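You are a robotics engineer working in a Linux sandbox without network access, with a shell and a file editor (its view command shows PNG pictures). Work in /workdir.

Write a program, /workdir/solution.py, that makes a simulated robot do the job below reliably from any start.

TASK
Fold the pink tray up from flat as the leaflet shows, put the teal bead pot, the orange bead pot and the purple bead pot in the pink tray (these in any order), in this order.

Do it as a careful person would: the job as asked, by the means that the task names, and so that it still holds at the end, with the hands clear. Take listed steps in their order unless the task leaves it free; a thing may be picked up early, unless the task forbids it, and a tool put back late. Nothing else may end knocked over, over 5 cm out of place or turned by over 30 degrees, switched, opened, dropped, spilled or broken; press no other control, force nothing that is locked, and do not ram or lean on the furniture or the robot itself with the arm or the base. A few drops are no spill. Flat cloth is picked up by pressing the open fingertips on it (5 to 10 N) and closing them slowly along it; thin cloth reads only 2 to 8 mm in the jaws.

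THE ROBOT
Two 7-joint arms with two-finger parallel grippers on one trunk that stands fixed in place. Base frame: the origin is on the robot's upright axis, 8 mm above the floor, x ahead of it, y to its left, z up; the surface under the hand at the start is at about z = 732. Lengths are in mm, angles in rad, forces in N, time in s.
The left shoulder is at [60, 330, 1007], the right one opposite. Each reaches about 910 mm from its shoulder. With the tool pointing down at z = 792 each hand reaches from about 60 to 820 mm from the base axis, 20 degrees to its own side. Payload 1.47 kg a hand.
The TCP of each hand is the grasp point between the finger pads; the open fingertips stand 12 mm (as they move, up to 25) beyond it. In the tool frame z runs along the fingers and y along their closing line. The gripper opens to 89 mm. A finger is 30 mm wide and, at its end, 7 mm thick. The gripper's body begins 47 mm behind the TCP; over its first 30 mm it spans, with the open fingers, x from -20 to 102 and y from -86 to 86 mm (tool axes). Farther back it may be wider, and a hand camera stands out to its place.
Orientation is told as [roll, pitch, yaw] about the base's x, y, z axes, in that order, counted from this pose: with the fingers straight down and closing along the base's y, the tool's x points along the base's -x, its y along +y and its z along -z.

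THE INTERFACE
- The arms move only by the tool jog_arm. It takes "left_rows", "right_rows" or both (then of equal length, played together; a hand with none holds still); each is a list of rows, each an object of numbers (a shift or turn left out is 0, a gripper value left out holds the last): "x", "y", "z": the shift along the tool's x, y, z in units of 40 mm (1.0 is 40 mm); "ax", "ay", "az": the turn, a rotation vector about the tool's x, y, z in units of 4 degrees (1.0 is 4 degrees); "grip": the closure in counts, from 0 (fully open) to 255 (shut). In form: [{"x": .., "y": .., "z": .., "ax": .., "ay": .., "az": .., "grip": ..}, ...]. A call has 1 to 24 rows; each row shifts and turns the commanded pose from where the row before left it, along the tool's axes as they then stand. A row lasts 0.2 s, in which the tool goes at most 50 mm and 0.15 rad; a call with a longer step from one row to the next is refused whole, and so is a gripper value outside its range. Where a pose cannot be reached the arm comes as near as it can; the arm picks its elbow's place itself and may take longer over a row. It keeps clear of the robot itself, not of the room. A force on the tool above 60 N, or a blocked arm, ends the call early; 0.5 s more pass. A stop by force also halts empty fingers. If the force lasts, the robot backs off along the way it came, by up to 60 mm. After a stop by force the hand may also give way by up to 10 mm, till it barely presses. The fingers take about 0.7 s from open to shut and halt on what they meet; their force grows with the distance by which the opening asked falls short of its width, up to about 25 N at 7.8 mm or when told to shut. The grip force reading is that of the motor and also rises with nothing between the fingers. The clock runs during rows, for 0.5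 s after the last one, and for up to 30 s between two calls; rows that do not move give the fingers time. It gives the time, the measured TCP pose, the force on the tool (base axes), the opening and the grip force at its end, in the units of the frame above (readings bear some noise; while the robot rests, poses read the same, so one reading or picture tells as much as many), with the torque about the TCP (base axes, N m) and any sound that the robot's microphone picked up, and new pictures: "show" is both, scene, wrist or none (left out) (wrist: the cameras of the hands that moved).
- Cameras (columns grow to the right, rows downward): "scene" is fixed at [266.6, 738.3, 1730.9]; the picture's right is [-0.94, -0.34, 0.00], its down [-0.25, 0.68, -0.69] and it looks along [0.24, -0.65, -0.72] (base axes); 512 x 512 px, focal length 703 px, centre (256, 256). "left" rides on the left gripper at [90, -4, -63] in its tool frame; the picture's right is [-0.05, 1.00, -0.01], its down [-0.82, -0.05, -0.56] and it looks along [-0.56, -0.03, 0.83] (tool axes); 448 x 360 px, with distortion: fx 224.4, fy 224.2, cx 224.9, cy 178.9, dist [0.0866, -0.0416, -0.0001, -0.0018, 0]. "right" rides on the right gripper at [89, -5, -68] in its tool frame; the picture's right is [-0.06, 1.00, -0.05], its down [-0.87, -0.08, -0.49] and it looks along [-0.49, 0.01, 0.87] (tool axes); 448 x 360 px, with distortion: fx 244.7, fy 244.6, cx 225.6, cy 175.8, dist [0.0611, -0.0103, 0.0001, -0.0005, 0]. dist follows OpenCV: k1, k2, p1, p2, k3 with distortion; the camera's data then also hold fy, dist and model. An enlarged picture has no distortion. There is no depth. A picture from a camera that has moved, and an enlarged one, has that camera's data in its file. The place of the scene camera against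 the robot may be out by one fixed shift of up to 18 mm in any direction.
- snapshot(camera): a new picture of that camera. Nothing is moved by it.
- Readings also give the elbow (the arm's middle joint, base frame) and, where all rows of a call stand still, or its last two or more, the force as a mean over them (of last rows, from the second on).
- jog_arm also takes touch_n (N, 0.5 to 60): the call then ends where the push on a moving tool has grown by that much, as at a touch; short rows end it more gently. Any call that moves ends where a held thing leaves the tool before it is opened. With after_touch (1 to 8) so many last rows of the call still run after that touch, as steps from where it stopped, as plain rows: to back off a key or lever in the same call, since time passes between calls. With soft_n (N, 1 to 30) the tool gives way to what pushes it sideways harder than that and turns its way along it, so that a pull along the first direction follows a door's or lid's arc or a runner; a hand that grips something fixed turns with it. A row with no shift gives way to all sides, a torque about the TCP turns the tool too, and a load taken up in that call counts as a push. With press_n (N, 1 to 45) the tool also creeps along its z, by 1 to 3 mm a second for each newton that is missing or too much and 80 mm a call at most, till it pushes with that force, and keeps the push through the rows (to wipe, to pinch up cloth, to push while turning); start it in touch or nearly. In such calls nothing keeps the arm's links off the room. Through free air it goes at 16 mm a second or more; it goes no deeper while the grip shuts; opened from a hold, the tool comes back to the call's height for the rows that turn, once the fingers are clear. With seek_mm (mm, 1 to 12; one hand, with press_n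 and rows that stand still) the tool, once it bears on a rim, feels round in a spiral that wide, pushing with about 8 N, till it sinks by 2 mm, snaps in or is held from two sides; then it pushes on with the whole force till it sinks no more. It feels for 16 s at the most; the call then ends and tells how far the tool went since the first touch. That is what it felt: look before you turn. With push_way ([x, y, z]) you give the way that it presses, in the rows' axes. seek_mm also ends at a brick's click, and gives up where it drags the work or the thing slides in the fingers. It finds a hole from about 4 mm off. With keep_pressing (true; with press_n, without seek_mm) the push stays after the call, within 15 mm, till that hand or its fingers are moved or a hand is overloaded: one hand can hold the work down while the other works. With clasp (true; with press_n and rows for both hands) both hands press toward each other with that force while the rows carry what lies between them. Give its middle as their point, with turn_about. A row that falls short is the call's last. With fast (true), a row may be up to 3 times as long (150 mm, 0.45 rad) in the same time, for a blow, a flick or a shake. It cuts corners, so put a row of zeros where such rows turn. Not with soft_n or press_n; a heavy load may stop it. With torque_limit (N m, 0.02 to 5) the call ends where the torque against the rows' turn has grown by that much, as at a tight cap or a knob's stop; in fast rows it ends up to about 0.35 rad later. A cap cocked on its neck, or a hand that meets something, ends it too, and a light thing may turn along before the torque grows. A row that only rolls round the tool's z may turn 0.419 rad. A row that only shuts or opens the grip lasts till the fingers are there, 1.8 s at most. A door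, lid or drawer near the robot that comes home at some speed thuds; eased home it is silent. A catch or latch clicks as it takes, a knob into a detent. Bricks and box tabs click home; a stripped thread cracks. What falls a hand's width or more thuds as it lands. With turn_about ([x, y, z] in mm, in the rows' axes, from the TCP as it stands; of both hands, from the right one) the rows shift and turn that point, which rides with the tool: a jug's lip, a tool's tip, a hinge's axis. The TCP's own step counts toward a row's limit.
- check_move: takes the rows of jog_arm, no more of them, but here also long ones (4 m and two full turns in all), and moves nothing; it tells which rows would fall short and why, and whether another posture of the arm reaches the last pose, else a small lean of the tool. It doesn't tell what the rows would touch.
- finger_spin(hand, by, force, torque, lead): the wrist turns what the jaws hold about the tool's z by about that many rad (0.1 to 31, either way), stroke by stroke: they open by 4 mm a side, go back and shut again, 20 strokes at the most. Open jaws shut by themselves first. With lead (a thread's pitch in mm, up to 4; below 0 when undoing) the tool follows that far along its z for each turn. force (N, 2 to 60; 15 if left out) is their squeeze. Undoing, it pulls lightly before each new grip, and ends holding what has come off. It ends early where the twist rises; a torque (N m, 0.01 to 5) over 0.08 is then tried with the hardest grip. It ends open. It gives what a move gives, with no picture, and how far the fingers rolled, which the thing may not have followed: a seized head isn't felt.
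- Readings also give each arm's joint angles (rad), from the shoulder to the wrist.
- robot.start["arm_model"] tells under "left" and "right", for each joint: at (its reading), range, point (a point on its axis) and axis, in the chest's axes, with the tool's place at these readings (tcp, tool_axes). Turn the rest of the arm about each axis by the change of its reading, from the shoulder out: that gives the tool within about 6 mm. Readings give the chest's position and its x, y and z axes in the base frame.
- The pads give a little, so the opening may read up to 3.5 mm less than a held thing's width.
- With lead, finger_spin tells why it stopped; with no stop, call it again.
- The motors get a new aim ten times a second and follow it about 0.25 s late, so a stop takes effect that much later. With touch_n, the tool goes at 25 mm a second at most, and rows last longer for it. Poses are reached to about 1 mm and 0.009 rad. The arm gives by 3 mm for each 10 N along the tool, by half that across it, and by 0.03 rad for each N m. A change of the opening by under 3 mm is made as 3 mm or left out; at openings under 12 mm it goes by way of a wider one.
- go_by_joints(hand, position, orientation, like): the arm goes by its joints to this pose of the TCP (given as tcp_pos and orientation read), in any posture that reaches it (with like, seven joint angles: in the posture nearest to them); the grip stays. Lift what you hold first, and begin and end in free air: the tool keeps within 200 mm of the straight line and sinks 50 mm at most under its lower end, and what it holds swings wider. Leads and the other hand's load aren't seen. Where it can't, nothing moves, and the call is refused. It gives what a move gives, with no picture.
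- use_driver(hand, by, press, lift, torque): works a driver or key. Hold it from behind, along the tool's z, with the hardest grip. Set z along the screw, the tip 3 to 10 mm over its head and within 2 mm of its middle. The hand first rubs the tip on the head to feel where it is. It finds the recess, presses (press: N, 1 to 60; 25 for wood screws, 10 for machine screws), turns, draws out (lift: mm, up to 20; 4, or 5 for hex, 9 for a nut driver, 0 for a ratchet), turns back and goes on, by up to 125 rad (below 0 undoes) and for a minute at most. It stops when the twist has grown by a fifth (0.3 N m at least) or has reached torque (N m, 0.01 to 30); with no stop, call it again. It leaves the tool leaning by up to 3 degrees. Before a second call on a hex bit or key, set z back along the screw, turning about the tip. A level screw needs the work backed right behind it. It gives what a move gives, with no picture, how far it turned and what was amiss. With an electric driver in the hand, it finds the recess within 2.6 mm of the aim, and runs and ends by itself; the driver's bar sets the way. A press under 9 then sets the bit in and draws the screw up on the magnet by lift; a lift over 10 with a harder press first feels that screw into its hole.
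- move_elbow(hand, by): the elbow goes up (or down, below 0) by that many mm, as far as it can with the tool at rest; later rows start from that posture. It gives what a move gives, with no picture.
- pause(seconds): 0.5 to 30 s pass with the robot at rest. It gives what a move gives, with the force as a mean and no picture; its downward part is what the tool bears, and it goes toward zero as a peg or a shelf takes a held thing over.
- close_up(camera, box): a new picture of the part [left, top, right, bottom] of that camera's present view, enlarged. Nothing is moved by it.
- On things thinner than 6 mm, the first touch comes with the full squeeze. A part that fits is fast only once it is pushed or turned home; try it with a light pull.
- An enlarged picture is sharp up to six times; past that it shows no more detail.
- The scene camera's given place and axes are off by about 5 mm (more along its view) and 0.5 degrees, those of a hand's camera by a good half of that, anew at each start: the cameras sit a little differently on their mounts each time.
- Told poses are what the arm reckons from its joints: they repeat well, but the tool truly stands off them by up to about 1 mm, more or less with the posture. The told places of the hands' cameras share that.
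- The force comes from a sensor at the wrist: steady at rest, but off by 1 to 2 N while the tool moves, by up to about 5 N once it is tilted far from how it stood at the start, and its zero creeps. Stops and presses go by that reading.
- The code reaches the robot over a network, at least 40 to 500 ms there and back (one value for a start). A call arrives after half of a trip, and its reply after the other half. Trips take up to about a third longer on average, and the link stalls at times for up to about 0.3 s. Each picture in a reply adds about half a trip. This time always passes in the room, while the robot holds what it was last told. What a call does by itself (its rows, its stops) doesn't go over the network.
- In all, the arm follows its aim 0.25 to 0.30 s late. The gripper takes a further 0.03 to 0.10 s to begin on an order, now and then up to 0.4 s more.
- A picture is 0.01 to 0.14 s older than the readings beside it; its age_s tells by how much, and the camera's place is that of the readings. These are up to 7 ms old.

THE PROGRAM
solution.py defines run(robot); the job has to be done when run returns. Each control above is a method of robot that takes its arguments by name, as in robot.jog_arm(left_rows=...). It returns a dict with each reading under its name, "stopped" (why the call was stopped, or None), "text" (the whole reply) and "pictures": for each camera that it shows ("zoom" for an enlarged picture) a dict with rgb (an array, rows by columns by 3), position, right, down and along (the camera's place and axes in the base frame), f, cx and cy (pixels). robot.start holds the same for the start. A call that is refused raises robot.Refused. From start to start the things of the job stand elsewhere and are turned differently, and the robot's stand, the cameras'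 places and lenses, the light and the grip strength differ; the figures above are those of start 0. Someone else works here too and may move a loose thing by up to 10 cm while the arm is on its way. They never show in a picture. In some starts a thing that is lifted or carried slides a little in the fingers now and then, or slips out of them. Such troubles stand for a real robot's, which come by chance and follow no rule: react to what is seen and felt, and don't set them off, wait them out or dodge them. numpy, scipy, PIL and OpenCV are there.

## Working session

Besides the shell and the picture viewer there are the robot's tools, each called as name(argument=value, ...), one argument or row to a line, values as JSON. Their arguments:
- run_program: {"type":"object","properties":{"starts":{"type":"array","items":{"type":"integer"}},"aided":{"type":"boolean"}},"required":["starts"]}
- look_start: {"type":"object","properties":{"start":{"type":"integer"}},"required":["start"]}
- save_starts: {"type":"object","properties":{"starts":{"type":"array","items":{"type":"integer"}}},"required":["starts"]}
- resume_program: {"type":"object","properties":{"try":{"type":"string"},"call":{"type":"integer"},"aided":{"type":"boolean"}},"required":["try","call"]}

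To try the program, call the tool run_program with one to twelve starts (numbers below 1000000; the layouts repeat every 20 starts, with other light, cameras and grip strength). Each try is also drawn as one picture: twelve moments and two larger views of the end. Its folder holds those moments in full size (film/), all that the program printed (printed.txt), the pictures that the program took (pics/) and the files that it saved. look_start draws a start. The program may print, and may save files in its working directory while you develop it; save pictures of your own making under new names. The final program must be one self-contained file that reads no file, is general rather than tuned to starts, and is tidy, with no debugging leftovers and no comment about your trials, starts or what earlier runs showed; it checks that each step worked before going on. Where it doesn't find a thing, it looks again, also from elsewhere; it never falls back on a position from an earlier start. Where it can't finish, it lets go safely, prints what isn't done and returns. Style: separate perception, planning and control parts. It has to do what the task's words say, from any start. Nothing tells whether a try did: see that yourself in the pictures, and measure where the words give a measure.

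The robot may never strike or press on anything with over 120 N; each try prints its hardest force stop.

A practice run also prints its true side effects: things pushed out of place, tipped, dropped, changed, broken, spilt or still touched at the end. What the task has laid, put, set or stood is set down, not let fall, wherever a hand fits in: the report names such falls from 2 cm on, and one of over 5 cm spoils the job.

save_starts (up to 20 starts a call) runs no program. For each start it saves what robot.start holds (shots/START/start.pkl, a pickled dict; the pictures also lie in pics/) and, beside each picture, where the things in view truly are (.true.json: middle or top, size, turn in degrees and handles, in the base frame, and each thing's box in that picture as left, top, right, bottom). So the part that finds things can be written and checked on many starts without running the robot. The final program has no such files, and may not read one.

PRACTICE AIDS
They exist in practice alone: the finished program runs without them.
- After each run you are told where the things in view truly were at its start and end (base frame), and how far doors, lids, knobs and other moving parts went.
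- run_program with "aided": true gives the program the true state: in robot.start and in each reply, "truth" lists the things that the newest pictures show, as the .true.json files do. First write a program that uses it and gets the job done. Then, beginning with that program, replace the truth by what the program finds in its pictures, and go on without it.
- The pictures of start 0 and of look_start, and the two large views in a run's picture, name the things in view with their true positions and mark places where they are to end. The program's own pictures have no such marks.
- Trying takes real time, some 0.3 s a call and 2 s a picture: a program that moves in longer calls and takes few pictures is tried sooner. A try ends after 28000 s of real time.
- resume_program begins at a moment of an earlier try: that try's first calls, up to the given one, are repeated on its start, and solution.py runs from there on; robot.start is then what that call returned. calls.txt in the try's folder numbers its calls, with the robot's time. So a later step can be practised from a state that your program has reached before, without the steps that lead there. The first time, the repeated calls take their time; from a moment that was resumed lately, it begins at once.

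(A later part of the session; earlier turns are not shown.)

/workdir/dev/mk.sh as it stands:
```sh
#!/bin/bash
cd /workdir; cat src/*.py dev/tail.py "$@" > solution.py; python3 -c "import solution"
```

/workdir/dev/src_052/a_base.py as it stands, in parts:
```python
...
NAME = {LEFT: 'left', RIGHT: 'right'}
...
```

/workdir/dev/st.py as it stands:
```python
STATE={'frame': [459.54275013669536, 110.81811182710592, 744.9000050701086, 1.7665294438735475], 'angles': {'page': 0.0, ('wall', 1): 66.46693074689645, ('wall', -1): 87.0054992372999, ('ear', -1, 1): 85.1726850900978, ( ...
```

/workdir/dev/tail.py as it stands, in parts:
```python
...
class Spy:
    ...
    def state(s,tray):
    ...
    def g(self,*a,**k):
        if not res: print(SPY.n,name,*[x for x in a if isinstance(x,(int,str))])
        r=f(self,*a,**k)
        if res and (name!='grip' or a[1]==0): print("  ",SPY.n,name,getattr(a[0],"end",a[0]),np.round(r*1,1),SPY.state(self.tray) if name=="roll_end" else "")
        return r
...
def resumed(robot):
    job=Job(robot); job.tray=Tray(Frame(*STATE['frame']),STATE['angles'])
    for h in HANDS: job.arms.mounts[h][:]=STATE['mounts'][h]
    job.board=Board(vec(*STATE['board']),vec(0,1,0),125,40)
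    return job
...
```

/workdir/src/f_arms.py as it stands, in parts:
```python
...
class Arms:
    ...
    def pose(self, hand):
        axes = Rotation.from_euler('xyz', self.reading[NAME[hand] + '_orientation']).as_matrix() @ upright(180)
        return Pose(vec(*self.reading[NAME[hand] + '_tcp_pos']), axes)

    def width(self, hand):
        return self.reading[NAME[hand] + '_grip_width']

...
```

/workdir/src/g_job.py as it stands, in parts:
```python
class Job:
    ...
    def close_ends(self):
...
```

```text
truly, parts that move: pink tray right back ear turns from 90 (shut) to 0 (open) degrees: -0 at the start, -0.1 to 119.9 on the way, 89.5 at the end; pink tray right wall top turns from 90 (shut) to 0 (open) degrees: -0 at the start, -0 to 103.9 on the way, 89.9 at the end; pink tray right inner wall turns from 90 (shut) to 0 (open) degrees: -0 at the start, -0 to 105.2 on the way, 89.2 at the end; pink tray right outer wall turns from 90 (shut) to 0 (open) degrees: 0 at the start, 0 to 90.6 on the way, 89.4 at the end; pink tray back wall turns from 90 (shut) to 0 (open) degrees: -0 at the start, -0 to 135.9 on the way, 89.3 at the end; pink tray right front ear turns from 90 (shut) to 0 (open) degrees: -0 at the start, -0.2 to 119.5 on the way, 89.5 at the end; pink tray front wall turns from 90 (shut) to 0 (open) degrees: -0 at the start, -0 to 136.3 on the way, 89.3 at the end; pink tray left back ear turns from 90 (shut) to 0 (open) degrees: 0 at the start, -0.1 to 117.9 on the way, 89.5 at the end

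start 123: the program ran to its end; ended at 598 s after 357 calls; force stops 0; side effects: none; picture: runs/063_start123/film.png
truly, at the start (base frame, mm): pink tray middle [485.0, 143.0, 744.0], turned -62.0 degrees; bead pot middle [470.0, -168.0, 774.0], turned 100.0 degrees; pink tray inside top [489.0, 145.0, 745.0], turned -62.0 degrees; bead pot middle [539.0, -216.0, 774.0], turned -63.0 degrees; bead pot middle [612.0, -247.0, 774.0], turned -69.0 degrees; pink tray front wall middle [413.0, 105.0, 744.0], turned to -0.0 degrees (shut 90.0, open 0.0); pink tray left front ear middle [359.0, 211.0, 744.0], turned to -0.0 degrees (shut 90.0, open 0.0); pink tray left outer wall middle [430.0, 248.0, 744.0], turned to 0.0 degrees (shut 90.0, open 0.0); pink tray back wall middle [557.0, 182.0, 744.0], turned to -0.0 degrees (shut 90.0, open 0.0); pink tray left wall top middle [418.0, 271.0, 744.0], turned to -0.0 degrees (shut 90.0, open 0.0); pink tray right front ear middle [471.0, 1.0, 744.0], turned to -0.0 degrees (shut 90.0, open 0.0); pink tray right outer wall middle [541.0, 38.0, 744.0], turned to 0.0 degrees (shut 90.0, open 0.0); pink tray left inner wall middle [406.0, 293.0, 744.0], turned to -0.0 degrees (shut 90.0, open 0.0); pink tray left back ear middle [500.0, 286.0, 744.0], turned to 0.0 degrees (shut 90.0, open 0.0); pot board middle [535.0, -203.0, 749.0], turned -125.0 degrees; pink tray right wall top middle [553.0, 16.0, 744.0], turned to -0.0 degrees (shut 90.0, open 0.0)
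truly, at the end (base frame, mm): pink tray middle [479.0, 127.0, 744.0], turned -90.0 degrees; bead pot middle [479.0, 180.0, 764.0], turned 100.0 degrees; pink tray inside top [483.0, 127.0, 745.0], turned -90.0 degrees; bead pot middle [481.0, 126.0, 764.0], turned -78.0 degrees; bead pot middle [480.0, 73.0, 764.0], turned -69.0 degrees; pink tray right wall top middle [480.0, 33.0, 790.0], turned to 89.5 degrees (shut 90.0, open 0.0); pink tray left wall top middle [478.0, 220.0, 790.0], turned to 88.9 degrees (shut 90.0, open 0.0); pink tray right outer wall middle [480.0, 31.0, 768.0], turned to 89.4 degrees (shut 90.0, open 0.0); pink tray left outer wall middle [478.0, 223.0, 768.0], turned to 89.4 degrees (shut 90.0, open 0.0); pink tray right inner wall middle [480.0, 35.0, 768.0], turned to 91.1 degrees (shut 90.0, open 0.0); pink tray left inner wall middle [478.0, 217.0, 768.0], turned to 90.2 degrees (shut 90.0, open 0.0); pink tray right front ear middle [446.0, 33.0, 766.0], turned to 89.5 degrees (shut 90.0, open 0.0); pink tray right back ear middle [513.0, 33.0, 766.0], turned to 89.5 degrees (shut 90.0, open 0.0); pink tray left back ear middle [512.0, 220.0, 766.0], turned to 89.5 degrees (shut 90.0, open 0.0); pink tray left front ear middle [445.0, 220.0, 766.0], turned to 89.5 degrees (shut 90.0, open 0.0); pink tray front wall middle [420.0, 126.0, 767.0], turned to 89.3 degrees (shut 90.0, open 0.0)
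truly, parts that move: pink tray front wall turns from 90 (shut) to 0 (open) degrees: -0 at the start, -0 to 134.7 on the way, 89.3 at the end; pink tray left front ear turns from 90 (shut) to 0 (open) degrees: -0 at the start, -0 to 119.7 on the way, 89.5 at the end; pink tray left outer wall turns from 90 (shut) to 0 (open) degrees: 0 at the start, 0 to 90.6 on the way, 89.4 at the end; pink tray back wall turns from 90 (shut) to 0 (open) degrees: -0 at the start, -0 to 137 on the way, 89.2 at the end; pink tray left wall top turns from 90 (shut) to 0 (open) degrees: -0 at the start, -0 to 101.9 on the way, 88.9 at the end; pink tray right front ear turns from 90 (shut) to 0 (open) degrees: -0 at the start, -0 to 121 on the way, 89.5 at the end; pink tray right outer wall turns from 90 (shut) to 0 (open) degrees: 0 at the start, 0 to 90.6 on the way, 89.4 at the end; pink tray left inner wall turns from 90 (shut) to 0 (open) degrees: -0 at the start, -0 to 105 on the way, 90.2 at the end

start 124: the program ran to its end; ended at 608 s after 365 calls; force stops 0; side effects: none; picture: runs/063_start124/film.png
truly, at the start (base frame, mm): pink tray middle [485.0, 154.0, 743.0], turned -90.0 degrees; bead pot middle [376.0, -142.0, 773.0], turned -54.0 degrees; pink tray inside top [489.0, 154.0, 744.0], turned -90.0 degrees; bead pot middle [452.0, -140.0, 773.0], turned -89.0 degrees; bead pot middle [544.0, -145.0, 773.0], turned -119.0 degrees; pot board middle [456.0, -133.0, 748.0], turned -90.0 degrees; pink tray front wall middle [403.0, 154.0, 743.0], turned to -0.0 degrees (shut 90.0, open 0.0); pink tray left front ear middle [404.0, 273.0, 743.0], turned to -0.0 degrees (shut 90.0, open 0.0); pink tray left outer wall middle [484.0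, 273.0, 743.0], turned to 0.0 degrees (shut 90.0, open 0.0); pink tray left wall top middle [484.0, 298.0, 743.0], turned to -0.0 degrees (shut 90.0, open 0.0); pink tray back wall middle [566.0, 154.0, 743.0], turned to -0.0 degrees (shut 90.0, open 0.0); pink tray right front ear middle [405.0, 35.0, 743.0], turned to -0.0 degrees (shut 90.0, open 0.0); pink tray right inner wall middle [485.0, -15.0, 743.0], turned to -0.0 degrees (shut 90.0, open 0.0); pink tray right outer wall middle [485.0, 35.0, 743.0], turned to 0.0 degrees (shut 90.0, open 0.0); pink tray left inner wall middle [484.0, 323.0, 743.0], turned to -0.0 degrees (shut 90.0, open 0.0); pink tray left back ear middle [564.0, 273.0, 743.0], turned to 0.0 degrees (shut 90.0, open 0.0)
truly, at the end (base frame, mm): pink tray middle [446.0, 147.0, 743.0], turned -88.0 degrees; bead pot middle [444.0, 147.0, 763.0], turned -51.0 degrees; pink tray inside top [450.0, 147.0, 744.0], turned -88.0 degrees; bead pot middle [441.0, 201.0, 763.0], turned -42.0 degrees; bead pot middle [448.0, 92.0, 763.0], turned -116.0 degrees; pink tray left wall top middle [442.0, 240.0, 789.0], turned to 88.5 degrees (shut 90.0, open 0.0); pink tray right wall top middle [450.0, 53.0, 789.0], turned to 88.7 degrees (shut 90.0, open 0.0); pink tray left outer wall middle [442.0, 243.0, 767.0], turned to 89.4 degrees (shut 90.0, open 0.0); pink tray right outer wall middle [450.0, 51.0, 767.0], turned to 89.4 degrees (shut 90.0, open 0.0); pink tray right inner wall middle [450.0, 55.0, 767.0], turned to 91.9 degrees (shut 90.0, open 0.0); pink tray left inner wall middle [442.0, 238.0, 767.0], turned to 90.6 degrees (shut 90.0, open 0.0); pink tray left front ear middle [408.0, 239.0, 765.0], turned to 89.5 degrees (shut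 90.0, open 0.0); pink tray right front ear middle [416.0, 52.0, 765.0], turned to 89.5 degrees (shut 90.0, open 0.0); pink tray left back ear middle [475.0, 242.0, 765.0], turned to 89.5 degrees (shut 90.0, open 0.0); pink tray right back ear middle [483.0, 55.0, 765.0], turned to 89.5 degrees (shut 90.0, open 0.0); pink tray front wall middle [387.0, 144.0, 766.0], turned to 89.2 degrees (shut 90.0, open 0.0)
truly, parts that move: pink tray front wall turns from 90 (shut) to 0 (open) degrees: -0 at the start, -0 to 135.3 on the way, 89.2 at the end; pink tray left front ear turns from 90 (shut) to 0 (open) degrees: -0 at the start, -0.1 to 119.8 on the way, 89.5 at the end; pink tray left outer wall turns from 90 (shut) to 0 (open) degrees: 0 at the start, 0 to 90.6 on the way, 89.4 at the end; pink tray left wall top turns from 90 (shut) to 0 (open) degrees: -0 at the start, -0 to 101.4 on the way, 88.5 at the end; pink tray back wall turns from 90 (shut) to 0 (open) degrees: -0 at the start, -0 to 136.3 on the way, 89.2 at the end; pink tray right front ear turns from 90 (shut) to 0 (open) degrees: -0 at the start, -0.1 to 119.6 on the way, 89.5 at the end; pink tray right inner wall turns from 90 (shut) to 0 (open) degrees: -0 at the start, -0 to 106.6 on the way, 91.9 at the end; pink tray right outer wall turns from 90 (shut) to 0 (open) degrees: 0 at the start, 0 to 90.6 on the way, 89.4 at the end

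start 125: the program ran to its end; ended at 663 s after 357 calls; force stops 0; side effects: none; picture: runs/063_start125/film.png
truly, at the start (base frame, mm): pink tray middle [431.0, 145.0, 750.0], turned -62.0 degrees; bead pot middle [317.0, -108.0, 778.0], turned -174.0 degrees; pink tray inside top [434.0, 147.0, 751.0], turned -62.0 degrees; bead pot middle [363.0, -156.0, 778.0], turned -101.0 degrees; bead pot middle [436.0, -188.0, 778.0], turned 134.0 degrees; pot board middle [371.0, -149.0, 755.0], turned -127.0 degrees; pink tray right front ear middle [416.0, 2.0, 750.0], turned to -0.0 degrees (shut 90.0, open 0.0); pink tray right inner wall middle [511.0, -4.0, 750.0], turned to -0.0 degrees (shut 90.0, open 0.0); pink tray back wall middle [502.0, 184.0, 750.0], turned to -0.0 degrees (shut 90.0, open 0.0); pink tray right wall top middle [499.0, 18.0, 750.0], turned to -0.0 degrees (shut 90.0, open 0.0); pink tray front wall middle [359.0, 106.0, 750.0], turned to -0.0 degrees (shut 90.0, open 0.0); pink tray left outer wall middle [374.0, 250.0, 750.0], turned to 0.0 degrees (shut 90.0, open 0.0); pink tray right outer wall middle [487.0, 40.0, 750.0], turned to 0.0 degrees (shut 90.0, open 0.0); pink tray left back ear middle [445.0, 287.0, 750.0], turned to 0.0 degrees (shut 90.0, open 0.0); pink tray left wall top middle [362.0, 272.0, 750.0], turned to -0.0 degrees (shut 90.0, open 0.0); pink tray right back ear middle [557.0, 78.0, 750.0], turned to -0.0 degrees (shut 90.0, open 0.0)
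truly, at the end (base frame, mm): pink tray middle [428.0, 182.0, 750.0], turned -88.0 degrees; bead pot middle [424.0, 236.0, 768.0], turned 173.0 degrees; pink tray inside top [432.0, 182.0, 751.0], turned -88.0 degrees; bead pot middle [426.0, 183.0, 768.0], turned -114.0 degrees; bead pot middle [429.0, 130.0, 768.0], turned 136.0 degrees; pink tray right wall top middle [430.0, 88.0, 796.0], turned to 88.7 degrees (shut 90.0, open 0.0); pink tray left wall top middle [425.0, 276.0, 796.0], turned to 88.7 degrees (shut 90.0, open 0.0); pink tray right outer wall middle [430.0, 86.0, 773.0], turned to 89.4 degrees (shut 90.0, open 0.0); pink tray left outer wall middle [425.0, 278.0, 773.0], turned to 89.4 degrees (shut 90.0, open 0.0); pink tray right inner wall middle [430.0, 91.0, 773.0], turned to 91.8 degrees (shut 90.0, open 0.0); pink tray left inner wall middle [425.0, 273.0, 773.0], turned to 90.4 degrees (shut 90.0, open 0.0); pink tray right front ear middle [397.0, 88.0, 772.0], turned to 89.5 degrees (shut 90.0, open 0.0); pink tray right back ear middle [464.0, 89.0, 772.0], turned to 89.5 degrees (shut 90.0, open 0.0); pink tray left front ear middle [391.0, 275.0, 772.0], turned to 89.5 degrees (shut 90.0, open 0.0); pink tray left back ear middle [458.0, 277.0, 772.0], turned to 89.5 degrees (shut 90.0, open 0.0); pink tray front wall middle [369.0, 180.0, 773.0], turned to 89.1 degrees (shut 90.0, open 0.0)
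truly, parts that move: pink tray right front ear turns from 90 (shut) to 0 (open) degrees: -0 at the start, -0.1 to 120 on the way, 89.5 at the end; pink tray right inner wall turns from 90 (shut) to 0 (open) degrees: -0 at the start, -0 to 105.8 on the way, 91.8 at the end; pink tray back wall turns from 90 (shut) to 0 (open) degrees: -0 at the start, -0 to 136.1 on the way, 89.2 at the end; pink tray right wall top turns from 90 (shut) to 0 (open) degrees: -0 at the start, -0 to 100.4 on the way, 88.7 at the end; pink tray front wall turns from 90 (shut) to 0 (open) degrees: -0 at the start, -0 to 135.6 on the way, 89.1 at the end; pink tray left outer wall turns from 90 (shut) to 0 (open) degrees: 0 at the start, 0 to 90.6 on the way, 89.4 at the end; pink tray right outer wall turns from 90 (shut) to 0 (open) degrees: 0 at the start, 0 to 90.5 on the way, 89.4 at the end; pink tray left back ear turns from 90 (shut) to 0 (open) degrees: 0 at the start, -0.3 to 117.5 on the way, 89.5 at the end

start 126: the program ran to its end; ended at 697 s after 370 calls; force stops 0; side effects: none; picture: runs/063_start126/film.png
truly, at the start (base frame, mm): pink tray middle [644.0, 171.0, 742.0], turned 69.0 degrees; bead pot middle [469.0, -139.0, 770.0], turned 138.0 degrees; pink tray inside top [640.0, 173.0, 743.0], turned 69.0 degrees; bead pot middle [465.0, -204.0, 770.0], turned 91.0 degrees; bead pot middle [451.0, -295.0, 770.0], turned 28.0 degrees; pink tray back wall middle [567.0, 200.0, 742.0], turned to -0.0 degrees (shut 90.0, open 0.0); pink tray left back ear middle [527.0, 88.0, 742.0], turned to 0.0 degrees (shut 90.0, open 0.0); pink tray right back ear middle [611.0, 311.0, 742.0], turned to -0.0 degrees (shut 90.0, open 0.0); pink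 tray left outer wall middle [602.0, 60.0, 742.0], turned to 0.0 degrees (shut 90.0, open 0.0); pink tray left wall top middle [593.0, 36.0, 742.0], turned to -0.0 degrees (shut 90.0, open 0.0); pink tray left inner wall middle [584.0, 13.0, 742.0], turned to -0.0 degrees (shut 90.0, open 0.0); pink tray right outer wall middle [686.0, 283.0, 742.0], turned to 0.0 degrees (shut 90.0, open 0.0); pot board middle [465.0, -213.0, 747.0], turned 177.0 degrees; pink tray right wall top middle [695.0, 306.0, 742.0], turned to -0.0 degrees (shut 90.0, open 0.0); pink tray front wall middle [720.0, 142.0, 742.0], turned to -0.0 degrees (shut 90.0, open 0.0); pink tray left front ear middle [677.0, 32.0, 742.0], turned to -0.0 degrees (shut 90.0, open 0.0)
truly, at the end (base frame, mm): pink tray middle [499.0, 139.0, 742.0], turned 88.0 degrees; bead pot middle [502.0, 193.0, 761.0], turned 137.0 degrees; pink tray inside top [495.0, 139.0, 743.0], turned 88.0 degrees; bead pot middle [500.0, 138.0, 761.0], turned 92.0 degrees; bead pot middle [496.0, 86.0, 761.0], turned 26.0 degrees; pink tray left wall top middle [497.0, 45.0, 788.0], turned to 88.9 degrees (shut 90.0, open 0.0); pink tray right wall top middle [502.0, 232.0, 788.0], turned to 88.4 degrees (shut 90.0, open 0.0); pink tray left outer wall middle [497.0, 43.0, 765.0], turned to 89.4 degrees (shut 90.0, open 0.0); pink tray left inner wall middle [497.0, 47.0, 766.0], turned to 91.6 degrees (shut 90.0, open 0.0); pink tray right outer wall middle [502.0, 235.0, 765.0], turned to 89.4 degrees (shut 90.0, open 0.0); pink tray right inner wall middle [502.0, 229.0, 766.0], turned to 90.7 degrees (shut 90.0, open 0.0); pink tray left front ear middle [530.0, 44.0, 764.0], turned to 89.5 degrees (shut 90.0, open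 0.0); pink tray left back ear middle [464.0, 46.0, 764.0], turned to 89.5 degrees (shut 90.0, open 0.0); pink tray right front ear middle [535.0, 231.0, 764.0], turned to 89.5 degrees (shut 90.0, open 0.0); pink tray right back ear middle [469.0, 233.0, 764.0], turned to 89.5 degrees (shut 90.0, open 0.0); pink tray front wall middle [558.0, 137.0, 765.0], turned to 89.2 degrees (shut 90.0, open 0.0)
truly, parts that move: pink tray back wall turns from 90 (shut) to 0 (open) degrees: -0 at the start, -0 to 136.2 on the way, 89.2 at the end; pink tray left back ear turns from 90 (shut) to 0 (open) degrees: 0 at the start, -0.2 to 121.9 on the way, 89.5 at the end; pink tray right back ear turns from 90 (shut) to 0 (open) degrees: -0 at the start, -0.2 to 117.6 on the way, 89.5 at the end; pink tray left outer wall turns from 90 (shut) to 0 (open) degrees: 0 at the start, 0 to 90.6 on the way, 89.4 at the end; pink tray left wall top turns from 90 (shut) to 0 (open) degrees: -0 at the start, -0 to 92.7 on the way, 88.9 at the end; pink tray left inner wall turns from 90 (shut) to 0 (open) degrees: -0 at the start, -0 to 106.8 on the way, 91.6 at the end; pink tray right outer wall turns from 90 (shut) to 0 (open) degrees: 0 at the start, 0 to 90.6 on the way, 89.4 at the end; pink tray right wall top turns from 90 (shut) to 0 (open) degrees: -0 at the start, -0 to 102.8 on the way, 88.4 at the end

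start 127: the program ran to its end; ended at 483 s after 244 calls; force stops 0; side effects: none; picture: runs/063_start127/film.png
truly, at the start (base frame, mm): pink tray middle [585.0, 98.0, 736.0], turned -87.0 degrees; bead pot middle [564.0, -162.0, 766.0], turned 33.0 degrees; pink tray inside top [589.0, 99.0, 737.0], turned -87.0 degrees; bead pot middle [589.0, -242.0, 766.0], turned 52.0 degrees; bead pot middle [583.0, -318.0, 766.0], turned 117.0 degrees; pink tray left front ear middle [499.0, 213.0, 736.0], turned to -0.0 degrees (shut 90.0, open 0.0); pink tray front wall middle [504.0, 94.0, 736.0], turned to -0.0 degrees (shut 90.0, open 0.0); pot board middle [583.0, -239.0, 742.0], turned -171.0 degrees; pink tray left outer wall middle [579.0, 217.0, 736.0], turned to 0.0 degrees (shut 90.0, open 0.0); pink tray left wall top middle [578.0, 243.0, 736.0], turned to -0.0 degrees (shut 90.0, open 0.0); bottle of distilled water middle [474.0, -459.0, 831.0], turned -75.0 degrees; pink tray left inner wall middle [576.0, 267.0, 736.0], turned to -0.0 degrees (shut 90.0, open 0.0); pink tray right front ear middle [512.0, -24.0, 736.0], turned to -0.0 degrees (shut 90.0, open 0.0); pink tray right inner wall middle [594.0, -71.0, 736.0], turned to -0.0 degrees (shut 90.0, open 0.0); pink tray right wall top middle [593.0, -46.0, 736.0], turned to -0.0 degrees (shut 90.0, open 0.0); pink tray left back ear middle [659.0, 221.0, 736.0], turned to 0.0 degrees (shut 90.0, open 0.0)
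truly, at the end (base frame, mm): pink tray middle [487.0, 116.0, 736.0], turned -89.0 degrees; bead pot middle [564.0, -162.0, 766.0], turned 33.0 degrees; pink tray inside top [491.0, 116.0, 737.0], turned -89.0 degrees; bead pot middle [589.0, -242.0, 766.0], turned 52.0 degrees; pink tray right wall top middle [488.0, 22.0, 783.0], turned to 81.4 degrees (shut 90.0, open 0.0); pink tray right inner wall middle [488.0, 25.0, 761.0], turned to 97.6 degrees (shut 90.0, open 0.0); pink tray right outer wall middle [488.0, 20.0, 760.0], turned to 89.4 degrees (shut 90.0, open 0.0); pink tray right back ear middle [524.0, 23.0, 761.0], turned to 89.4 degrees (shut 90.0, open 0.0); pink tray right front ear middle [453.0, 22.0, 760.0], turned to 89.5 degrees (shut 90.0, open 0.0); pink tray left back ear middle [522.0, 216.0, 760.0], turned to 76.0 degrees (shut 90.0, open 0.0); pink tray left wall top middle [486.0, 253.0, 762.0], turned to 1.3 degrees (shut 90.0, open 0.0); pink tray left front ear middle [450.0, 215.0, 760.0], turned to 77.0 degrees (shut 90.0, open 0.0); pink tray left inner wall middle [486.0, 274.0, 775.0], turned to 1.3 degrees (shut 90.0, open 0.0); pink tray left outer wall middle [486.0, 232.0, 748.0], turned to 31.3 degrees (shut 90.0, open 0.0); pink tray back wall middle [548.0, 117.0, 759.0], turned to 83.9 degrees (shut 90.0, open 0.0); pink tray front wall middle [426.0, 116.0, 759.0], turned to 84.5 degrees (shut 90.0, open 0.0)
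truly, parts that move: pink tray left front ear turns from 90 (shut) to 0 (open) degrees: -0 at the start, -0.2 to 120.2 on the way, 77 at the end; pink tray front wall turns from 90 (shut) to 0 (open) degrees: -0 at the start, -0 to 135.6 on the way, 84.5 at the end; pink tray left outer wall turns from 90 (shut) to 0 (open) degrees: 0 at the start, 0 to 38.4 on the way, 31.3 at the end; pink tray left wall top turns from 90 (shut) to 0 (open) degrees: -0 at the start, -0 to 7.8 on the way, 1.3 at the end; pink tray left inner wall turns from 90 (shut) to 0 (open) degrees: -0 at the start, -0 to 7 on the way, 1.3 at the end; pink tray right front ear turns from 90 (shut) to 0 (open) degrees: -0 at the start, -0.1 to 118.6 on the way, 89.5 at the end; pink tray right inner wall turns from 90 (shut) to 0 (open) degrees: -0 at the start, -0 to 105.3 on the way, 97.6 at the end; pink tray right wall top turns from 90 (shut) to 0 (open) degrees: -0 at the start, -0 to 100.9 on the way, 81.4 at the end

start 130: the program ran to its end; ended at 620 s after 363 calls; force stops 0; side effects: none; picture: runs/063_start130/film.png
truly, at the start (base frame, mm): pink tray middle [533.0, 40.0, 745.0], turned -109.0 degrees; bead pot middle [585.0, -245.0, 774.0], turned -81.0 degrees; pink tray inside top [536.0, 39.0, 746.0], turned -109.0 degrees; bead pot middle [528.0, -322.0, 774.0], turned 127.0 degrees; bead pot middle [488.0, -394.0, 774.0], turned 106.0 degrees; pot board middle [532.0, -310.0, 750.0], turned 149.0 degrees; pink tray front wall middle [456.0, 67.0, 745.0], turned to -0.0 degrees (shut 90.0, open 0.0); spray bottle middle [626.0, -504.0, 879.0], turned -154.0 degrees; pink tray left front ear middle [497.0, 179.0, 745.0], turned to -0.0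 degrees (shut 90.0, open 0.0); glue bottle middle [317.0, -499.0, 832.0], turned 110.0 degrees; pink tray left outer wall middle [572.0, 152.0, 745.0], turned to 0.0 degrees (shut 90.0, open 0.0); pink tray right front ear middle [418.0, -45.0, 745.0], turned to -0.0 degrees (shut 90.0, open 0.0); pink tray right inner wall middle [476.0, -119.0, 745.0], turned to -0.0 degrees (shut 90.0, open 0.0); pink tray left wall top middle [581.0, 176.0, 745.0], turned to -0.0 degrees (shut 90.0, open 0.0); pink tray right outer wall middle [493.0, -72.0, 745.0], turned to 0.0 degrees (shut 90.0, open 0.0); pink tray right wall top middle [485.0, -96.0, 745.0], turned to -0.0 degrees (shut 90.0, open 0.0)
truly, at the end (base frame, mm): pink tray middle [473.0, 59.0, 745.0], turned -89.0 degrees; bead pot middle [472.0, 114.0, 765.0], turned -80.0 degrees; pink tray inside top [477.0, 59.0, 746.0], turned -89.0 degrees; bead pot middle [471.0, 58.0, 765.0], turned 128.0 degrees; bead pot middle [475.0, 5.0, 765.0], turned 106.0 degrees; pink tray left wall top middle [472.0, 152.0, 791.0], turned to 88.7 degrees (shut 90.0, open 0.0); pink tray right wall top middle [475.0, -35.0, 791.0], turned to 89.6 degrees (shut 90.0, open 0.0); pink tray left outer wall middle [472.0, 155.0, 768.0], turned to 89.4 degrees (shut 90.0, open 0.0); pink tray right outer wall middle [475.0, -37.0, 768.0], turned to 89.4 degrees (shut 90.0, open 0.0); pink tray left inner wall middle [472.0, 150.0, 769.0], turned to 90.4 degrees (shut 90.0, open 0.0); pink tray right inner wall middle [475.0, -33.0, 769.0], turned to 91.0 degrees (shut 90.0, open 0.0); pink tray left back ear middle [505.0, 153.0, 767.0], turned to 89.5 degrees (shut 90.0, open 0.0); pink tray left front ear middle [438.0, 152.0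, 767.0], turned to 89.5 degrees (shut 90.0, open 0.0); pink tray right front ear middle [441.0, -35.0, 767.0], turned to 89.5 degrees (shut 90.0, open 0.0); pink tray right back ear middle [508.0, -34.0, 767.0], turned to 89.5 degrees (shut 90.0, open 0.0); pink tray back wall middle [532.0, 60.0, 768.0], turned to 89.2 degrees (shut 90.0, open 0.0)
truly, parts that move: pink tray front wall turns from 90 (shut) to 0 (open) degrees: -0 at the start, -0 to 135.4 on the way, 89.2 at the end; pink tray left front ear turns from 90 (shut) to 0 (open) degrees: -0 at the start, -0.1 to 122.1 on the way, 89.5 at the end; pink tray left outer wall turns from 90 (shut) to 0 (open) degrees: 0 at the start, 0 to 90.6 on the way, 89.4 at the end; pink tray right front ear turns from 90 (shut) to 0 (open) degrees: -0 at the start, -0 to 119.8 on the way, 89.5 at the end; pink tray right inner wall turns from 90 (shut) to 0 (open) degrees: -0 at the start, -0 to 106.3 on the way, 91 at the end; pink tray left wall top turns from 90 (shut) to 0 (open) degrees: -0 at the start, -0 to 103 on the way, 88.7 at the end; pink tray right outer wall turns from 90 (shut) to 0 (open) degrees: 0 at the start, 0 to 90.5 on the way, 89.4 at the end; pink tray right wall top turns from 90 (shut) to 0 (open) degrees: -0 at the start, -0 to 97.2 on the way, 89.6 at the end

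start 131: the program ran to its end; ended at 596 s after 358 calls; force stops 0; side effects: none; picture: runs/063_start131/film.png
truly, at the start (base frame, mm): pink tray middle [445.0, 198.0, 733.0], turned -85.0 degrees; bead pot middle [393.0, -86.0, 763.0], turned -40.0 degrees; pink tray inside top [449.0, 198.0, 734.0], turned -85.0 degrees; bead pot middle [446.0, -138.0, 763.0], turned 85.0 degrees; bead pot middle [517.0, -174.0, 763.0], turned 85.0 degrees; pot board middle [453.0, -138.0, 738.0], turned -127.0 degrees; pink tray front wall middle [364.0, 191.0, 733.0], turned to -0.0 degrees (shut 90.0, open 0.0); pink tray back wall middle [527.0, 205.0, 733.0], turned to -0.0 degrees (shut 90.0, open 0.0); bottle of distilled water middle [572.0, -363.0, 827.0], turned 2.0 degrees; pink tray right outer wall middle [456.0, 79.0, 733.0], turned to 0.0 degrees (shut 90.0, open 0.0); pink tray left outer wall middle [435.0, 316.0, 733.0], turned to 0.0 degrees (shut 90.0, open 0.0); pink tray right front ear middle [376.0, 72.0, 733.0], turned to -0.0 degrees (shut 90.0, open 0.0); pink tray left front ear middle [355.0, 309.0, 733.0], turned to -0.0 degrees (shut 90.0, open 0.0); pink tray right inner wall middle [460.0, 29.0, 733.0], turned to -0.0 degrees (shut 90.0, open 0.0); pink tray right wall top middle [458.0, 54.0, 733.0], turned to -0.0 degrees (shut 90.0, open 0.0); pink tray left wall top middle [433.0, 342.0, 733.0], turned to -0.0 degrees (shut 90.0, open 0.0)
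truly, at the end (base frame, mm): pink tray middle [410.0, 192.0, 733.0], turned -87.0 degrees; bead pot middle [403.0, 246.0, 752.0], turned -52.0 degrees; pink tray inside top [414.0, 193.0, 734.0], turned -87.0 degrees; bead pot middle [408.0, 191.0, 752.0], turned 74.0 degrees; bead pot middle [411.0, 137.0, 752.0], turned 87.0 degrees; pink tray left wall top middle [405.0, 286.0, 779.0], turned to 89.1 degrees (shut 90.0, open 0.0); pink tray right wall top middle [415.0, 99.0, 779.0], turned to 88.6 degrees (shut 90.0, open 0.0); pink tray left outer wall middle [405.0, 288.0, 756.0], turned to 89.4 degrees (shut 90.0, open 0.0); pink tray left inner wall middle [405.0, 283.0, 756.0], turned to 90.0 degrees (shut 90.0, open 0.0); pink tray right outer wall middle [415.0, 96.0, 756.0], turned to 89.4 degrees (shut 90.0, open 0.0); pink tray right inner wall middle [415.0, 101.0, 756.0], turned to 91.9 degrees (shut 90.0, open 0.0); pink tray left front ear middle [372.0, 284.0, 755.0], turned to 89.5 degrees (shut 90.0, open 0.0); pink tray left back ear middle [438.0, 288.0, 755.0], turned to 89.5 degrees (shut 90.0, open 0.0); pink tray right front ear middle [382.0, 97.0, 755.0], turned to 89.5 degrees (shut 90.0, open 0.0); pink tray right back ear middle [448.0, 101.0, 755.0], turned to 89.5 degrees (shut 90.0, open 0.0); pink tray front wall middle [351.0, 189.0, 756.0], turned to 89.3 degrees (shut 90.0, open 0.0)
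truly, parts that move: pink tray front wall turns from 90 (shut) to 0 (open) degrees: -0 at the start, -0 to 135.5 on the way, 89.3 at the end; pink tray back wall turns from 90 (shut) to 0 (open) degrees: -0 at the start, -0 to 136.2 on the way, 89.3 at the end; pink tray right outer wall turns from 90 (shut) to 0 (open) degrees: 0 at the start, 0 to 90.5 on the way, 89.4 at the end; pink tray left outer wall turns from 90 (shut) to 0 (open) degrees: 0 at the start, 0 to 90.5 on the way, 89.4 at the end; pink tray right front ear turns from 90 (shut) to 0 (open) degrees: -0 at the start, -0.1 to 118 on the way, 89.5 at the end; pink tray left front ear turns from 90 (shut) to 0 (open) degrees: -0 at the start, -0.3 to 121.7 on the way, 89.5 at the end; pink tray right inner wall turns from 90 (shut) to 0 (open) degrees: -0 at the start, -0 to 106.7 on the way, 91.9 at the end; pink tray right wall top turns from 90 (shut) to 0 (open) degrees: -0 at the start, -0 to 100.8 on the way, 88.6 at the end

start 135: the program ran to its end; ended at 595 s after 368 calls; force stops 0; side effects: none; picture: runs/063_start135/film.png
truly, at the start (base frame, mm): pink tray middle [478.0, 137.0, 734.0], turned -155.0 degrees; bead pot middle [428.0, -146.0, 764.0], turned 132.0 degrees; pink tray inside top [480.0, 134.0, 735.0], turned -155.0 degrees; bead pot middle [508.0, -124.0, 764.0], turned -163.0 degrees; bead pot middle [585.0, -83.0, 764.0], turned 0.0 degrees; glue bottle middle [510.0, -292.0, 821.0], turned 88.0 degrees; pot board middle [500.0, -119.0, 740.0], turned -72.0 degrees; pink tray front wall middle [444.0, 211.0, 734.0], turned to -0.0 degrees (shut 90.0, open 0.0); pink tray right front ear middle [337.0, 159.0, 734.0], turned to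 -0.0 degrees (shut 90.0, open 0.0); bottle of distilled water middle [655.0, -220.0, 829.0], turned 67.0 degrees; pink tray right outer wall middle [371.0, 87.0, 734.0], turned to 0.0 degrees (shut 90.0, open 0.0); pink tray right wall top middle [348.0, 76.0, 734.0], turned to -0.0 degrees (shut 90.0, open 0.0); pink tray left front ear middle [552.0, 260.0, 734.0], turned to -0.0 degrees (shut 90.0, open 0.0); pink tray back wall middle [513.0, 64.0, 734.0], turned to -0.0 degrees (shut 90.0, open 0.0); pink tray right inner wall middle [325.0, 65.0, 734.0], turned to -0.0 degrees (shut 90.0, open 0.0); pink tray left outer wall middle [586.0, 188.0, 734.0], turned to 0.0 degrees (shut 90.0, open 0.0)
truly, at the end (base frame, mm): pink tray middle [457.0, 183.0, 734.0], turned -93.0 degrees; bead pot middle [456.0, 133.0, 753.0], turned 130.0 degrees; pink tray inside top [461.0, 183.0, 735.0], turned -93.0 degrees; bead pot middle [457.0, 185.0, 753.0], turned 179.0 degrees; bead pot middle [460.0, 240.0, 753.0], turned 58.0 degrees; pink tray right wall top middle [453.0, 90.0, 781.0], turned to 88.4 degrees (shut 90.0, open 0.0); pink tray left wall top middle [461.0, 277.0, 781.0], turned to 89.2 degrees (shut 90.0, open 0.0); pink tray right outer wall middle [452.0, 88.0, 758.0], turned to 89.4 degrees (shut 90.0, open 0.0); pink tray left outer wall middle [461.0, 279.0, 758.0], turned to 89.4 degrees (shut 90.0, open 0.0); pink tray right inner wall middle [453.0, 92.0, 758.0], turned to 92.2 degrees (shut 90.0, open 0.0); pink tray left inner wall middle [461.0, 274.0, 758.0], turned to 89.9 degrees (shut 90.0, open 0.0); pink tray right back ear middle [486.0, 88.0, 756.0], turned to 89.5 degrees (shut 90.0, open 0.0); pink tray left back ear middle [494.0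, 275.0, 756.0], turned to 89.5 degrees (shut 90.0, open 0.0); pink tray right front ear middle [419.0, 91.0, 756.0], turned to 89.5 degrees (shut 90.0, open 0.0); pink tray left front ear middle [428.0, 278.0, 756.0], turned to 89.5 degrees (shut 90.0, open 0.0); pink tray back wall middle [516.0, 181.0, 758.0], turned to 89.2 degrees (shut 90.0, open 0.0)
truly, parts that move: pink tray front wall turns from 90 (shut) to 0 (open) degrees: -0 at the start, -0 to 135.7 on the way, 89.2 at the end; pink tray right front ear turns from 90 (shut) to 0 (open) degrees: -0 at the start, -0.1 to 122.1 on the way, 89.5 at the end; pink tray right outer wall turns from 90 (shut) to 0 (open) degrees: 0 at the start, 0 to 90.6 on the way, 89.4 at the end; pink tray right wall top turns from 90 (shut) to 0 (open) degrees: -0 at the start, -0 to 101.6 on the way, 88.4 at the end; pink tray left front ear turns from 90 (shut) to 0 (open) degrees: -0 at the start, -0.2 to 120.3 on the way, 89.5 at the end; pink tray back wall turns from 90 (shut) to 0 (open) degrees: -0 at the start, -0 to 136.2 on the way, 89.2 at the end; pink tray right inner wall turns from 90 (shut) to 0 (open) degrees: -0 at the start, -0 to 107.1 on the way, 92.2 at the end; pink tray left outer wall turns from 90 (shut) to 0 (open) degrees: 0 at the start, 0 to 90.5 on the way, 89.4 at the end

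start 136: the program ran to its end; ended at 701 s after 418 calls; force stops 0; side effects: none; picture: runs/063_start136/film.png
truly, at the start (base frame, mm): pink tray middle [614.0, 21.0, 741.0], turned -115.0 degrees; bead pot middle [545.0, -324.0, 769.0], turned -20.0 degrees; pink tray inside top [618.0, 19.0, 742.0], turned -115.0 degrees; bead pot middle [523.0, -244.0, 770.0], turned 79.0 degrees; bead pot middle [531.0, -166.0, 771.0], turned -35.0 degrees; pink tray front wall middle [540.0, 55.0, 741.0], turned to 0.0 degrees (shut 90.0, open 0.0); pink tray left front ear middle [591.0, 162.0, 741.0], turned to -0.0 degrees (shut 90.0, open 0.0); pink tray right front ear middle [492.0, -54.0, 741.0], turned to 0.0 degrees (shut 90.0, open 0.0); pink tray left outer wall middle [664.0, 129.0, 741.0], turned to -0.0 degrees (shut 90.0, open 0.0); pink tray right outer wall middle [564.0, -88.0, 741.0], turned to -0.0 degrees (shut 90.0, open 0.0); pink tray left wall top middle [674.0, 152.0, 741.0], turned to 0.0 degrees (shut 90.0, open 0.0); pink tray right wall top middle [554.0, -111.0, 741.0], turned to -0.0 degrees (shut 90.0, open 0.0); pink tray left inner wall middle [685.0, 174.0, 741.0], turned to 0.0 degrees (shut 90.0, open 0.0); pot board middle [536.0, -242.0, 747.0], turned 4.0 degrees; pink tray right inner wall middle [543.0, -133.0, 741.0], turned to 0.0 degrees (shut 90.0, open 0.0); pink tray back wall middle [688.0, -14.0, 741.0], turned to -0.0 degrees (shut 90.0, open 0.0)
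truly, at the end (base frame, mm): pink tray middle [511.0, 101.0, 741.0], turned -90.0 degrees; bead pot middle [510.0, 47.0, 759.0], turned -20.0 degrees; pink tray inside top [515.0, 101.0, 742.0], turned -90.0 degrees; bead pot middle [510.0, 101.0, 759.0], turned 79.0 degrees; bead pot middle [513.0, 155.0, 759.0], turned -36.0 degrees; pink tray left wall top middle [512.0, 195.0, 787.0], turned to 88.9 degrees (shut 90.0, open 0.0); pink tray right wall top middle [510.0, 7.0, 787.0], turned to 89.6 degrees (shut 90.0, open 0.0); pink tray left outer wall middle [512.0, 197.0, 764.0], turned to 89.4 degrees (shut 90.0, open 0.0); pink tray right outer wall middle [510.0, 5.0, 764.0], turned to 89.4 degrees (shut 90.0, open 0.0); pink tray left inner wall middle [512.0, 192.0, 765.0], turned to 90.2 degrees (shut 90.0, open 0.0); pink tray right inner wall middle [510.0, 10.0, 765.0], turned to 90.9 degrees (shut 90.0, open 0.0); pink tray left back ear middle [545.0, 194.0, 763.0], turned to 89.5 degrees (shut 90.0, open 0.0); pink tray left front ear middle [478.0, 195.0, 763.0], turned to 89.5 degrees (shut 90.0, open 0.0); pink tray right front ear middle [477.0, 8.0, 763.0], turned to 89.5 degrees (shut 90.0, open 0.0); pink tray right back ear middle [544.0, 7.0, 763.0], turned to 89.5 degrees (shut 90.0, open 0.0); pink tray back wall middle [570.0, 101.0, 764.0], turned to 89.2 degrees (shut 90.0, open 0.0)
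truly, parts that move: pink tray front wall turns from 90 (shut) to 0 (open) degrees: 0 at the start, 0 to 135.6 on the way, 89.2 at the end; pink tray left front ear turns from 90 (shut) to 0 (open) degrees: -0 at the start, -0.1 to 119.1 on the way, 89.5 at the end; pink tray right front ear turns from 90 (shut) to 0 (open) degrees: 0 at the start, -0.2 to 121.6 on the way, 89.5 at the end; pink tray left outer wall turns from 90 (shut) to 0 (open) degrees: -0 at the start, -0 to 90.6 on the way, 89.4 at the end; pink tray right outer wall turns from 90 (shut) to 0 (open) degrees: -0 at the start, -0 to 90.5 on the way, 89.4 at the end; pink tray left wall top turns from 90 (shut) to 0 (open) degrees: 0 at the start, 0 to 101.2 on the way, 88.9 at the end; pink tray right wall top turns from 90 (shut) to 0 (open) degrees: -0 at the start, -0.1 to 97.8 on the way, 89.6 at the end; pink tray left inner wall turns from 90 (shut) to 0 (open) degrees: 0 at the start, 0 to 104.7 on the way, 90.2 at the end
```

```bash
cd /workdir; grep -v '^ *$' runs/063_start127/printed.txt | sed -n '/square_walls/,$p' | cut -c1-200; tail -50 runs/063_start127/calls.txt | tr '\n' ';' | sed 's/ s jog_arm/j/g; s/ s snapshot/S/g; s/ s go_by_joints/G/g'
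```

```text
212 square_walls
   214 see [486.4 118.2  -0.1] 0.97 wn87 wf66 | err[-1.6  0.2 -0.1] efL75 efR73 enL80 enR74 oR23 wf68 wn85
   219 feel_level 1 8.8 
   227 see [485.8 115.3   0.7] 0.98 wn88 wf87 | err[-1.2 -2.7 -0.3] efL91 efR74 enL81 enR75 oL35 wf85 wn86
227 close_end -1
   229 see [486.  116.    0.6] 0.99 oR23 | err[-1.  -2.  -0.4] efL91 efR74 enL81 enR75 oL35 wf85 wn86
   240 grip -1 6.4 
Stopped: the right hand fell short of its goal. Not done: roll the ends over and lock them; put the pots in.
195 378.8j;196 380.1j;197 382.3G;198 384.6j;199 385.9j;200 387.0j;201 387.4S;202 388.9j;203 394.3G;204 395.8j;205 398.1j;206 403.6j;207 407.1j;208 412.8j;209 414.3j;210 419.8G;211 420.9j;212 421.3S;213 422.7j;214 423.1S;215 424.6j;216 425.8G;217 427.1j;218 428.6j;219 431.2j;220 434.3j;221 435.6j;222 436.9j;223 438.6j;224 439.9j;225 442.1G;226 443.2j;227 443.6S;228 445.1j;229 445.4S;230 446.9j;231 450.4G;232 451.6j;233 458.1j;234 463.8j;235 467.9j;236 469.0j;237 471.0j;238 472.5j;239 474.2j;240 475.3j;241 476.8j;242 479.2j;243 481.3j;244 482.8j;
```

```bash
cd /workdir; for d in runs/063_*; do echo "== ${d: -3} $(grep -E 'STOP|SOUND|Stopped|NONE|None' $d/printed.txt | sed 's/stopped in //; s/; the comm.*//; s/the held thing left the tool/LEFT/; s/heard: //; s/SOUND //; s/^ *//' | cut -c1-60 | tr '\n' '|') pages $(grep -c turn_page $d/printed.txt) rolls $(grep -c roll_end $d/printed.txt) picks $(grep -c pick_pot $d/printed.txt)"; done
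```

```text
== 120 STOP 243 row 3 (left hand): LEFT|252 click, click|279 click, click| pages 1 rolls 2 picks 3
== 121 STOP 268 row 3 (left hand): LEFT|277 click, click|304 click, click| pages 1 rolls 2 picks 3
== 122 248 click, click|STOP 263 row 12 (left hand): LEFT|276 click, click| pages 1 rolls 2 picks 3
== 123 245 click, click|272 click, click| pages 1 rolls 2 picks 3
== 124 245 click, click|272 click, click|292 lid orange None | pages 1 rolls 2 picks 3
== 125 245 click, click|272 click, click| pages 1 rolls 2 picks 3
== 126 248 click, click|275 click, click| pages 1 rolls 2 picks 3
== 127 Stopped: the right hand fell short of its goal. Not done: ro| pages 1 rolls 0 picks 0
== 130 250 click, click|STOP 265 row 13 (left hand): LEFT|278 click, click|333 see NONE| pages 1 rolls 2 picks 3
== 131 STOP 237 row 3 (left hand): LEFT|246 click, click|273 click, click| pages 1 rolls 2 picks 3
== 135 246 click, click|273 click, click| pages 1 rolls 2 picks 3
== 136 305 click, click|332 click, click| pages 1 rolls 2 picks 3
```

```bash
cd /workdir; cat dev/state.py; cat dev/x7.py; cat dev/last.sh; grep -v '^ *$' runs/063_start124/printed.txt | sed -n '/pack_pots/,$p' | cut -c1-90 | head -24;  grep -B3 -A3 NONE runs/063_start130/printed.txt | cut -c1-90
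```

```text
import sys,pickle,numpy as np
exec(''.join(open('/workdir/src/'+f).read() for f in ('a_base.py','b_see.py')))
log=pickle.load(open(f'/workdir/runs/{sys.argv[1]}/views.pkl','rb')); n=int(sys.argv[2]); M={}
T=[l for l in log if l[0]=='track']; l=[l for l in T if l[1]<=n][-1]
T0=T
if len(sys.argv)>3: T=[l for l in pickle.load(open(f'/workdir/runs/{sys.argv[3]}/views.pkl','rb')) if l[0]=='track']
two=[x for x in T if len(x[4])==2][-1]
M={h:two[4][i][1].tolist() for i,h in enumerate(HANDS)}
if two[4][0][0]['f']!=[x for x in T if len(x[4])==2][0][4][0][0]['f']: M={-h:m for h,m in M.items()}
tr=track_tray(Tray(Frame(*l[2]),l[3]),[View(p,m) for p,m in l[4]],l[5])
open('/workdir/dev/st.py','w').write('STATE='+repr(dict(frame=[float(x) for x in tr.frame],angles={k:float(v) for k,v in tr.angles.items()},mounts=M,board=T[-1][6].get('pot board',{'centre':[0,0,0]})['centre']))+'\n')
def main(robot):
    job=resumed(robot); a=job.arms
    job.holds[RIGHT]=WallGrip(job.tray.frame,RIGHT,6,-90)
    a.move({LEFT:[raised(a.aim[LEFT],-2)]},step=1); job.let_go(RIGHT); job.expect(dict.fromkeys(LONG_CREASES,86))
    job.square_walls=lambda:None; peeking(job); job.close_ends(); print('DONE')
#!/bin/bash
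cd /workdir; date; d=$(ls -d runs/* | tail -1); echo $d; grep -v '^####' $d/printed.txt | grep -v '^ *$' | sed 's/rot \[[^]]*\]//' | cut -c1-${1:-200}
281 pack_pots
   292 lid teal [ 376.2 -141.8  792.4] [0.2 0.2 1.4]
   292 lid orange None 
   292 lid purple [ 543.9 -145.   792.7] [-0.1  0.   1.7]
   300 lid orange [ 452.8 -140.3  793. ] [ 0.8 -0.3  2. ]
300 pick_pot orange
   308 lid orange [ 452.4 -139.1  793.9] [0.4 0.9 2.9]
   310 lid orange [ 453.4 -138.8  793.9] [1.4 1.2 2.9]
   312 grip -1 43.6 
312 set_pot_down orange
   315 see [443.2 146.2   2.6] 0.73  | err[-1.8  0.2  0.6] efL90 enL90 enR90 iL91 iR92 oL8
320 pick_pot teal
   328 lid teal [ 376.  -141.6  792.3] [-0.   0.4  1.3]
   330 lid teal [ 375.7 -141.2  792.3] [-0.3  0.8  1.3]
   332 grip -1 44.0 
332 set_pot_down teal
   335 see [442.8 148.1   2.2] 0.78  | err[-3.2  1.1  0.2] efL90 enL90 enR90 iL91 iR92 oL8
340 pick_pot purple
   348 lid purple [ 543.7 -144.6  793.3] [-0.3  0.4  2.3]
   350 lid purple [ 543.3 -143.9  793.3] [-0.7  1.1  2.3]
   352 grip -1 43.6 
352 set_pot_down purple
   355 see [442.9 145.8   1.9] 0.79  | err[-3.1 -1.2 -0.1] efR90 enL90 enR90 iL91 iR92 oL8
   365 see [444.9 146.5   2.5] 0.81 oR89 oL90 | err[-1.1 -0.5  0.5] efL90 efR90 enL90 enR9
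   328 lid orange [ 527.1 -321.   794.3] [-0.9  1.   1.3]
   330 grip -1 44.8 
330 set_pot_down orange
   333 see NONE
338 pick_pot purple
   346 lid purple [ 487.7 -393.7  794.8] [-0.3  0.3  1.8]
   348 lid purple [ 487.6 -392.8  794.8] [-0.4  1.2  1.8]
```

```bash
cd /workdir; python3 dev/state.py 063_start127 227; cat > dev/x8.py <<'E'
def errs(job):
    a=job.arms; rc=a.reach
    def reach(paths,step=35.):
        if not paths: return []
        h=list(paths)[-1]; g=paths[h][-1]; r=rc(paths,step); p=a.pose(h)
        if step<30 or len(paths[h])>1:
            SPY.snapshot(camera=NAME[h]); other='LR'[h>0]
            print('     ',SPY.n,' '.join(x for x in SPY.state(job.tray).split(' ') if other not in x),'F',np.array(a.reading[NAME[h]+'_ft_force']),'e',p.p-g.p,np.degrees(Rotation.from_matrix(p.R@g.R.T).as_rotvec()),'w',a.width(h))
        return r
    a.reach=reach
def main(robot):
    job=resumed(robot); errs(job); job.square_walls=lambda:None; job.close_ends(); print('DONE')
E
dev/mk.sh dev/st.py dev/x8.py
```

```text
(no output)
```

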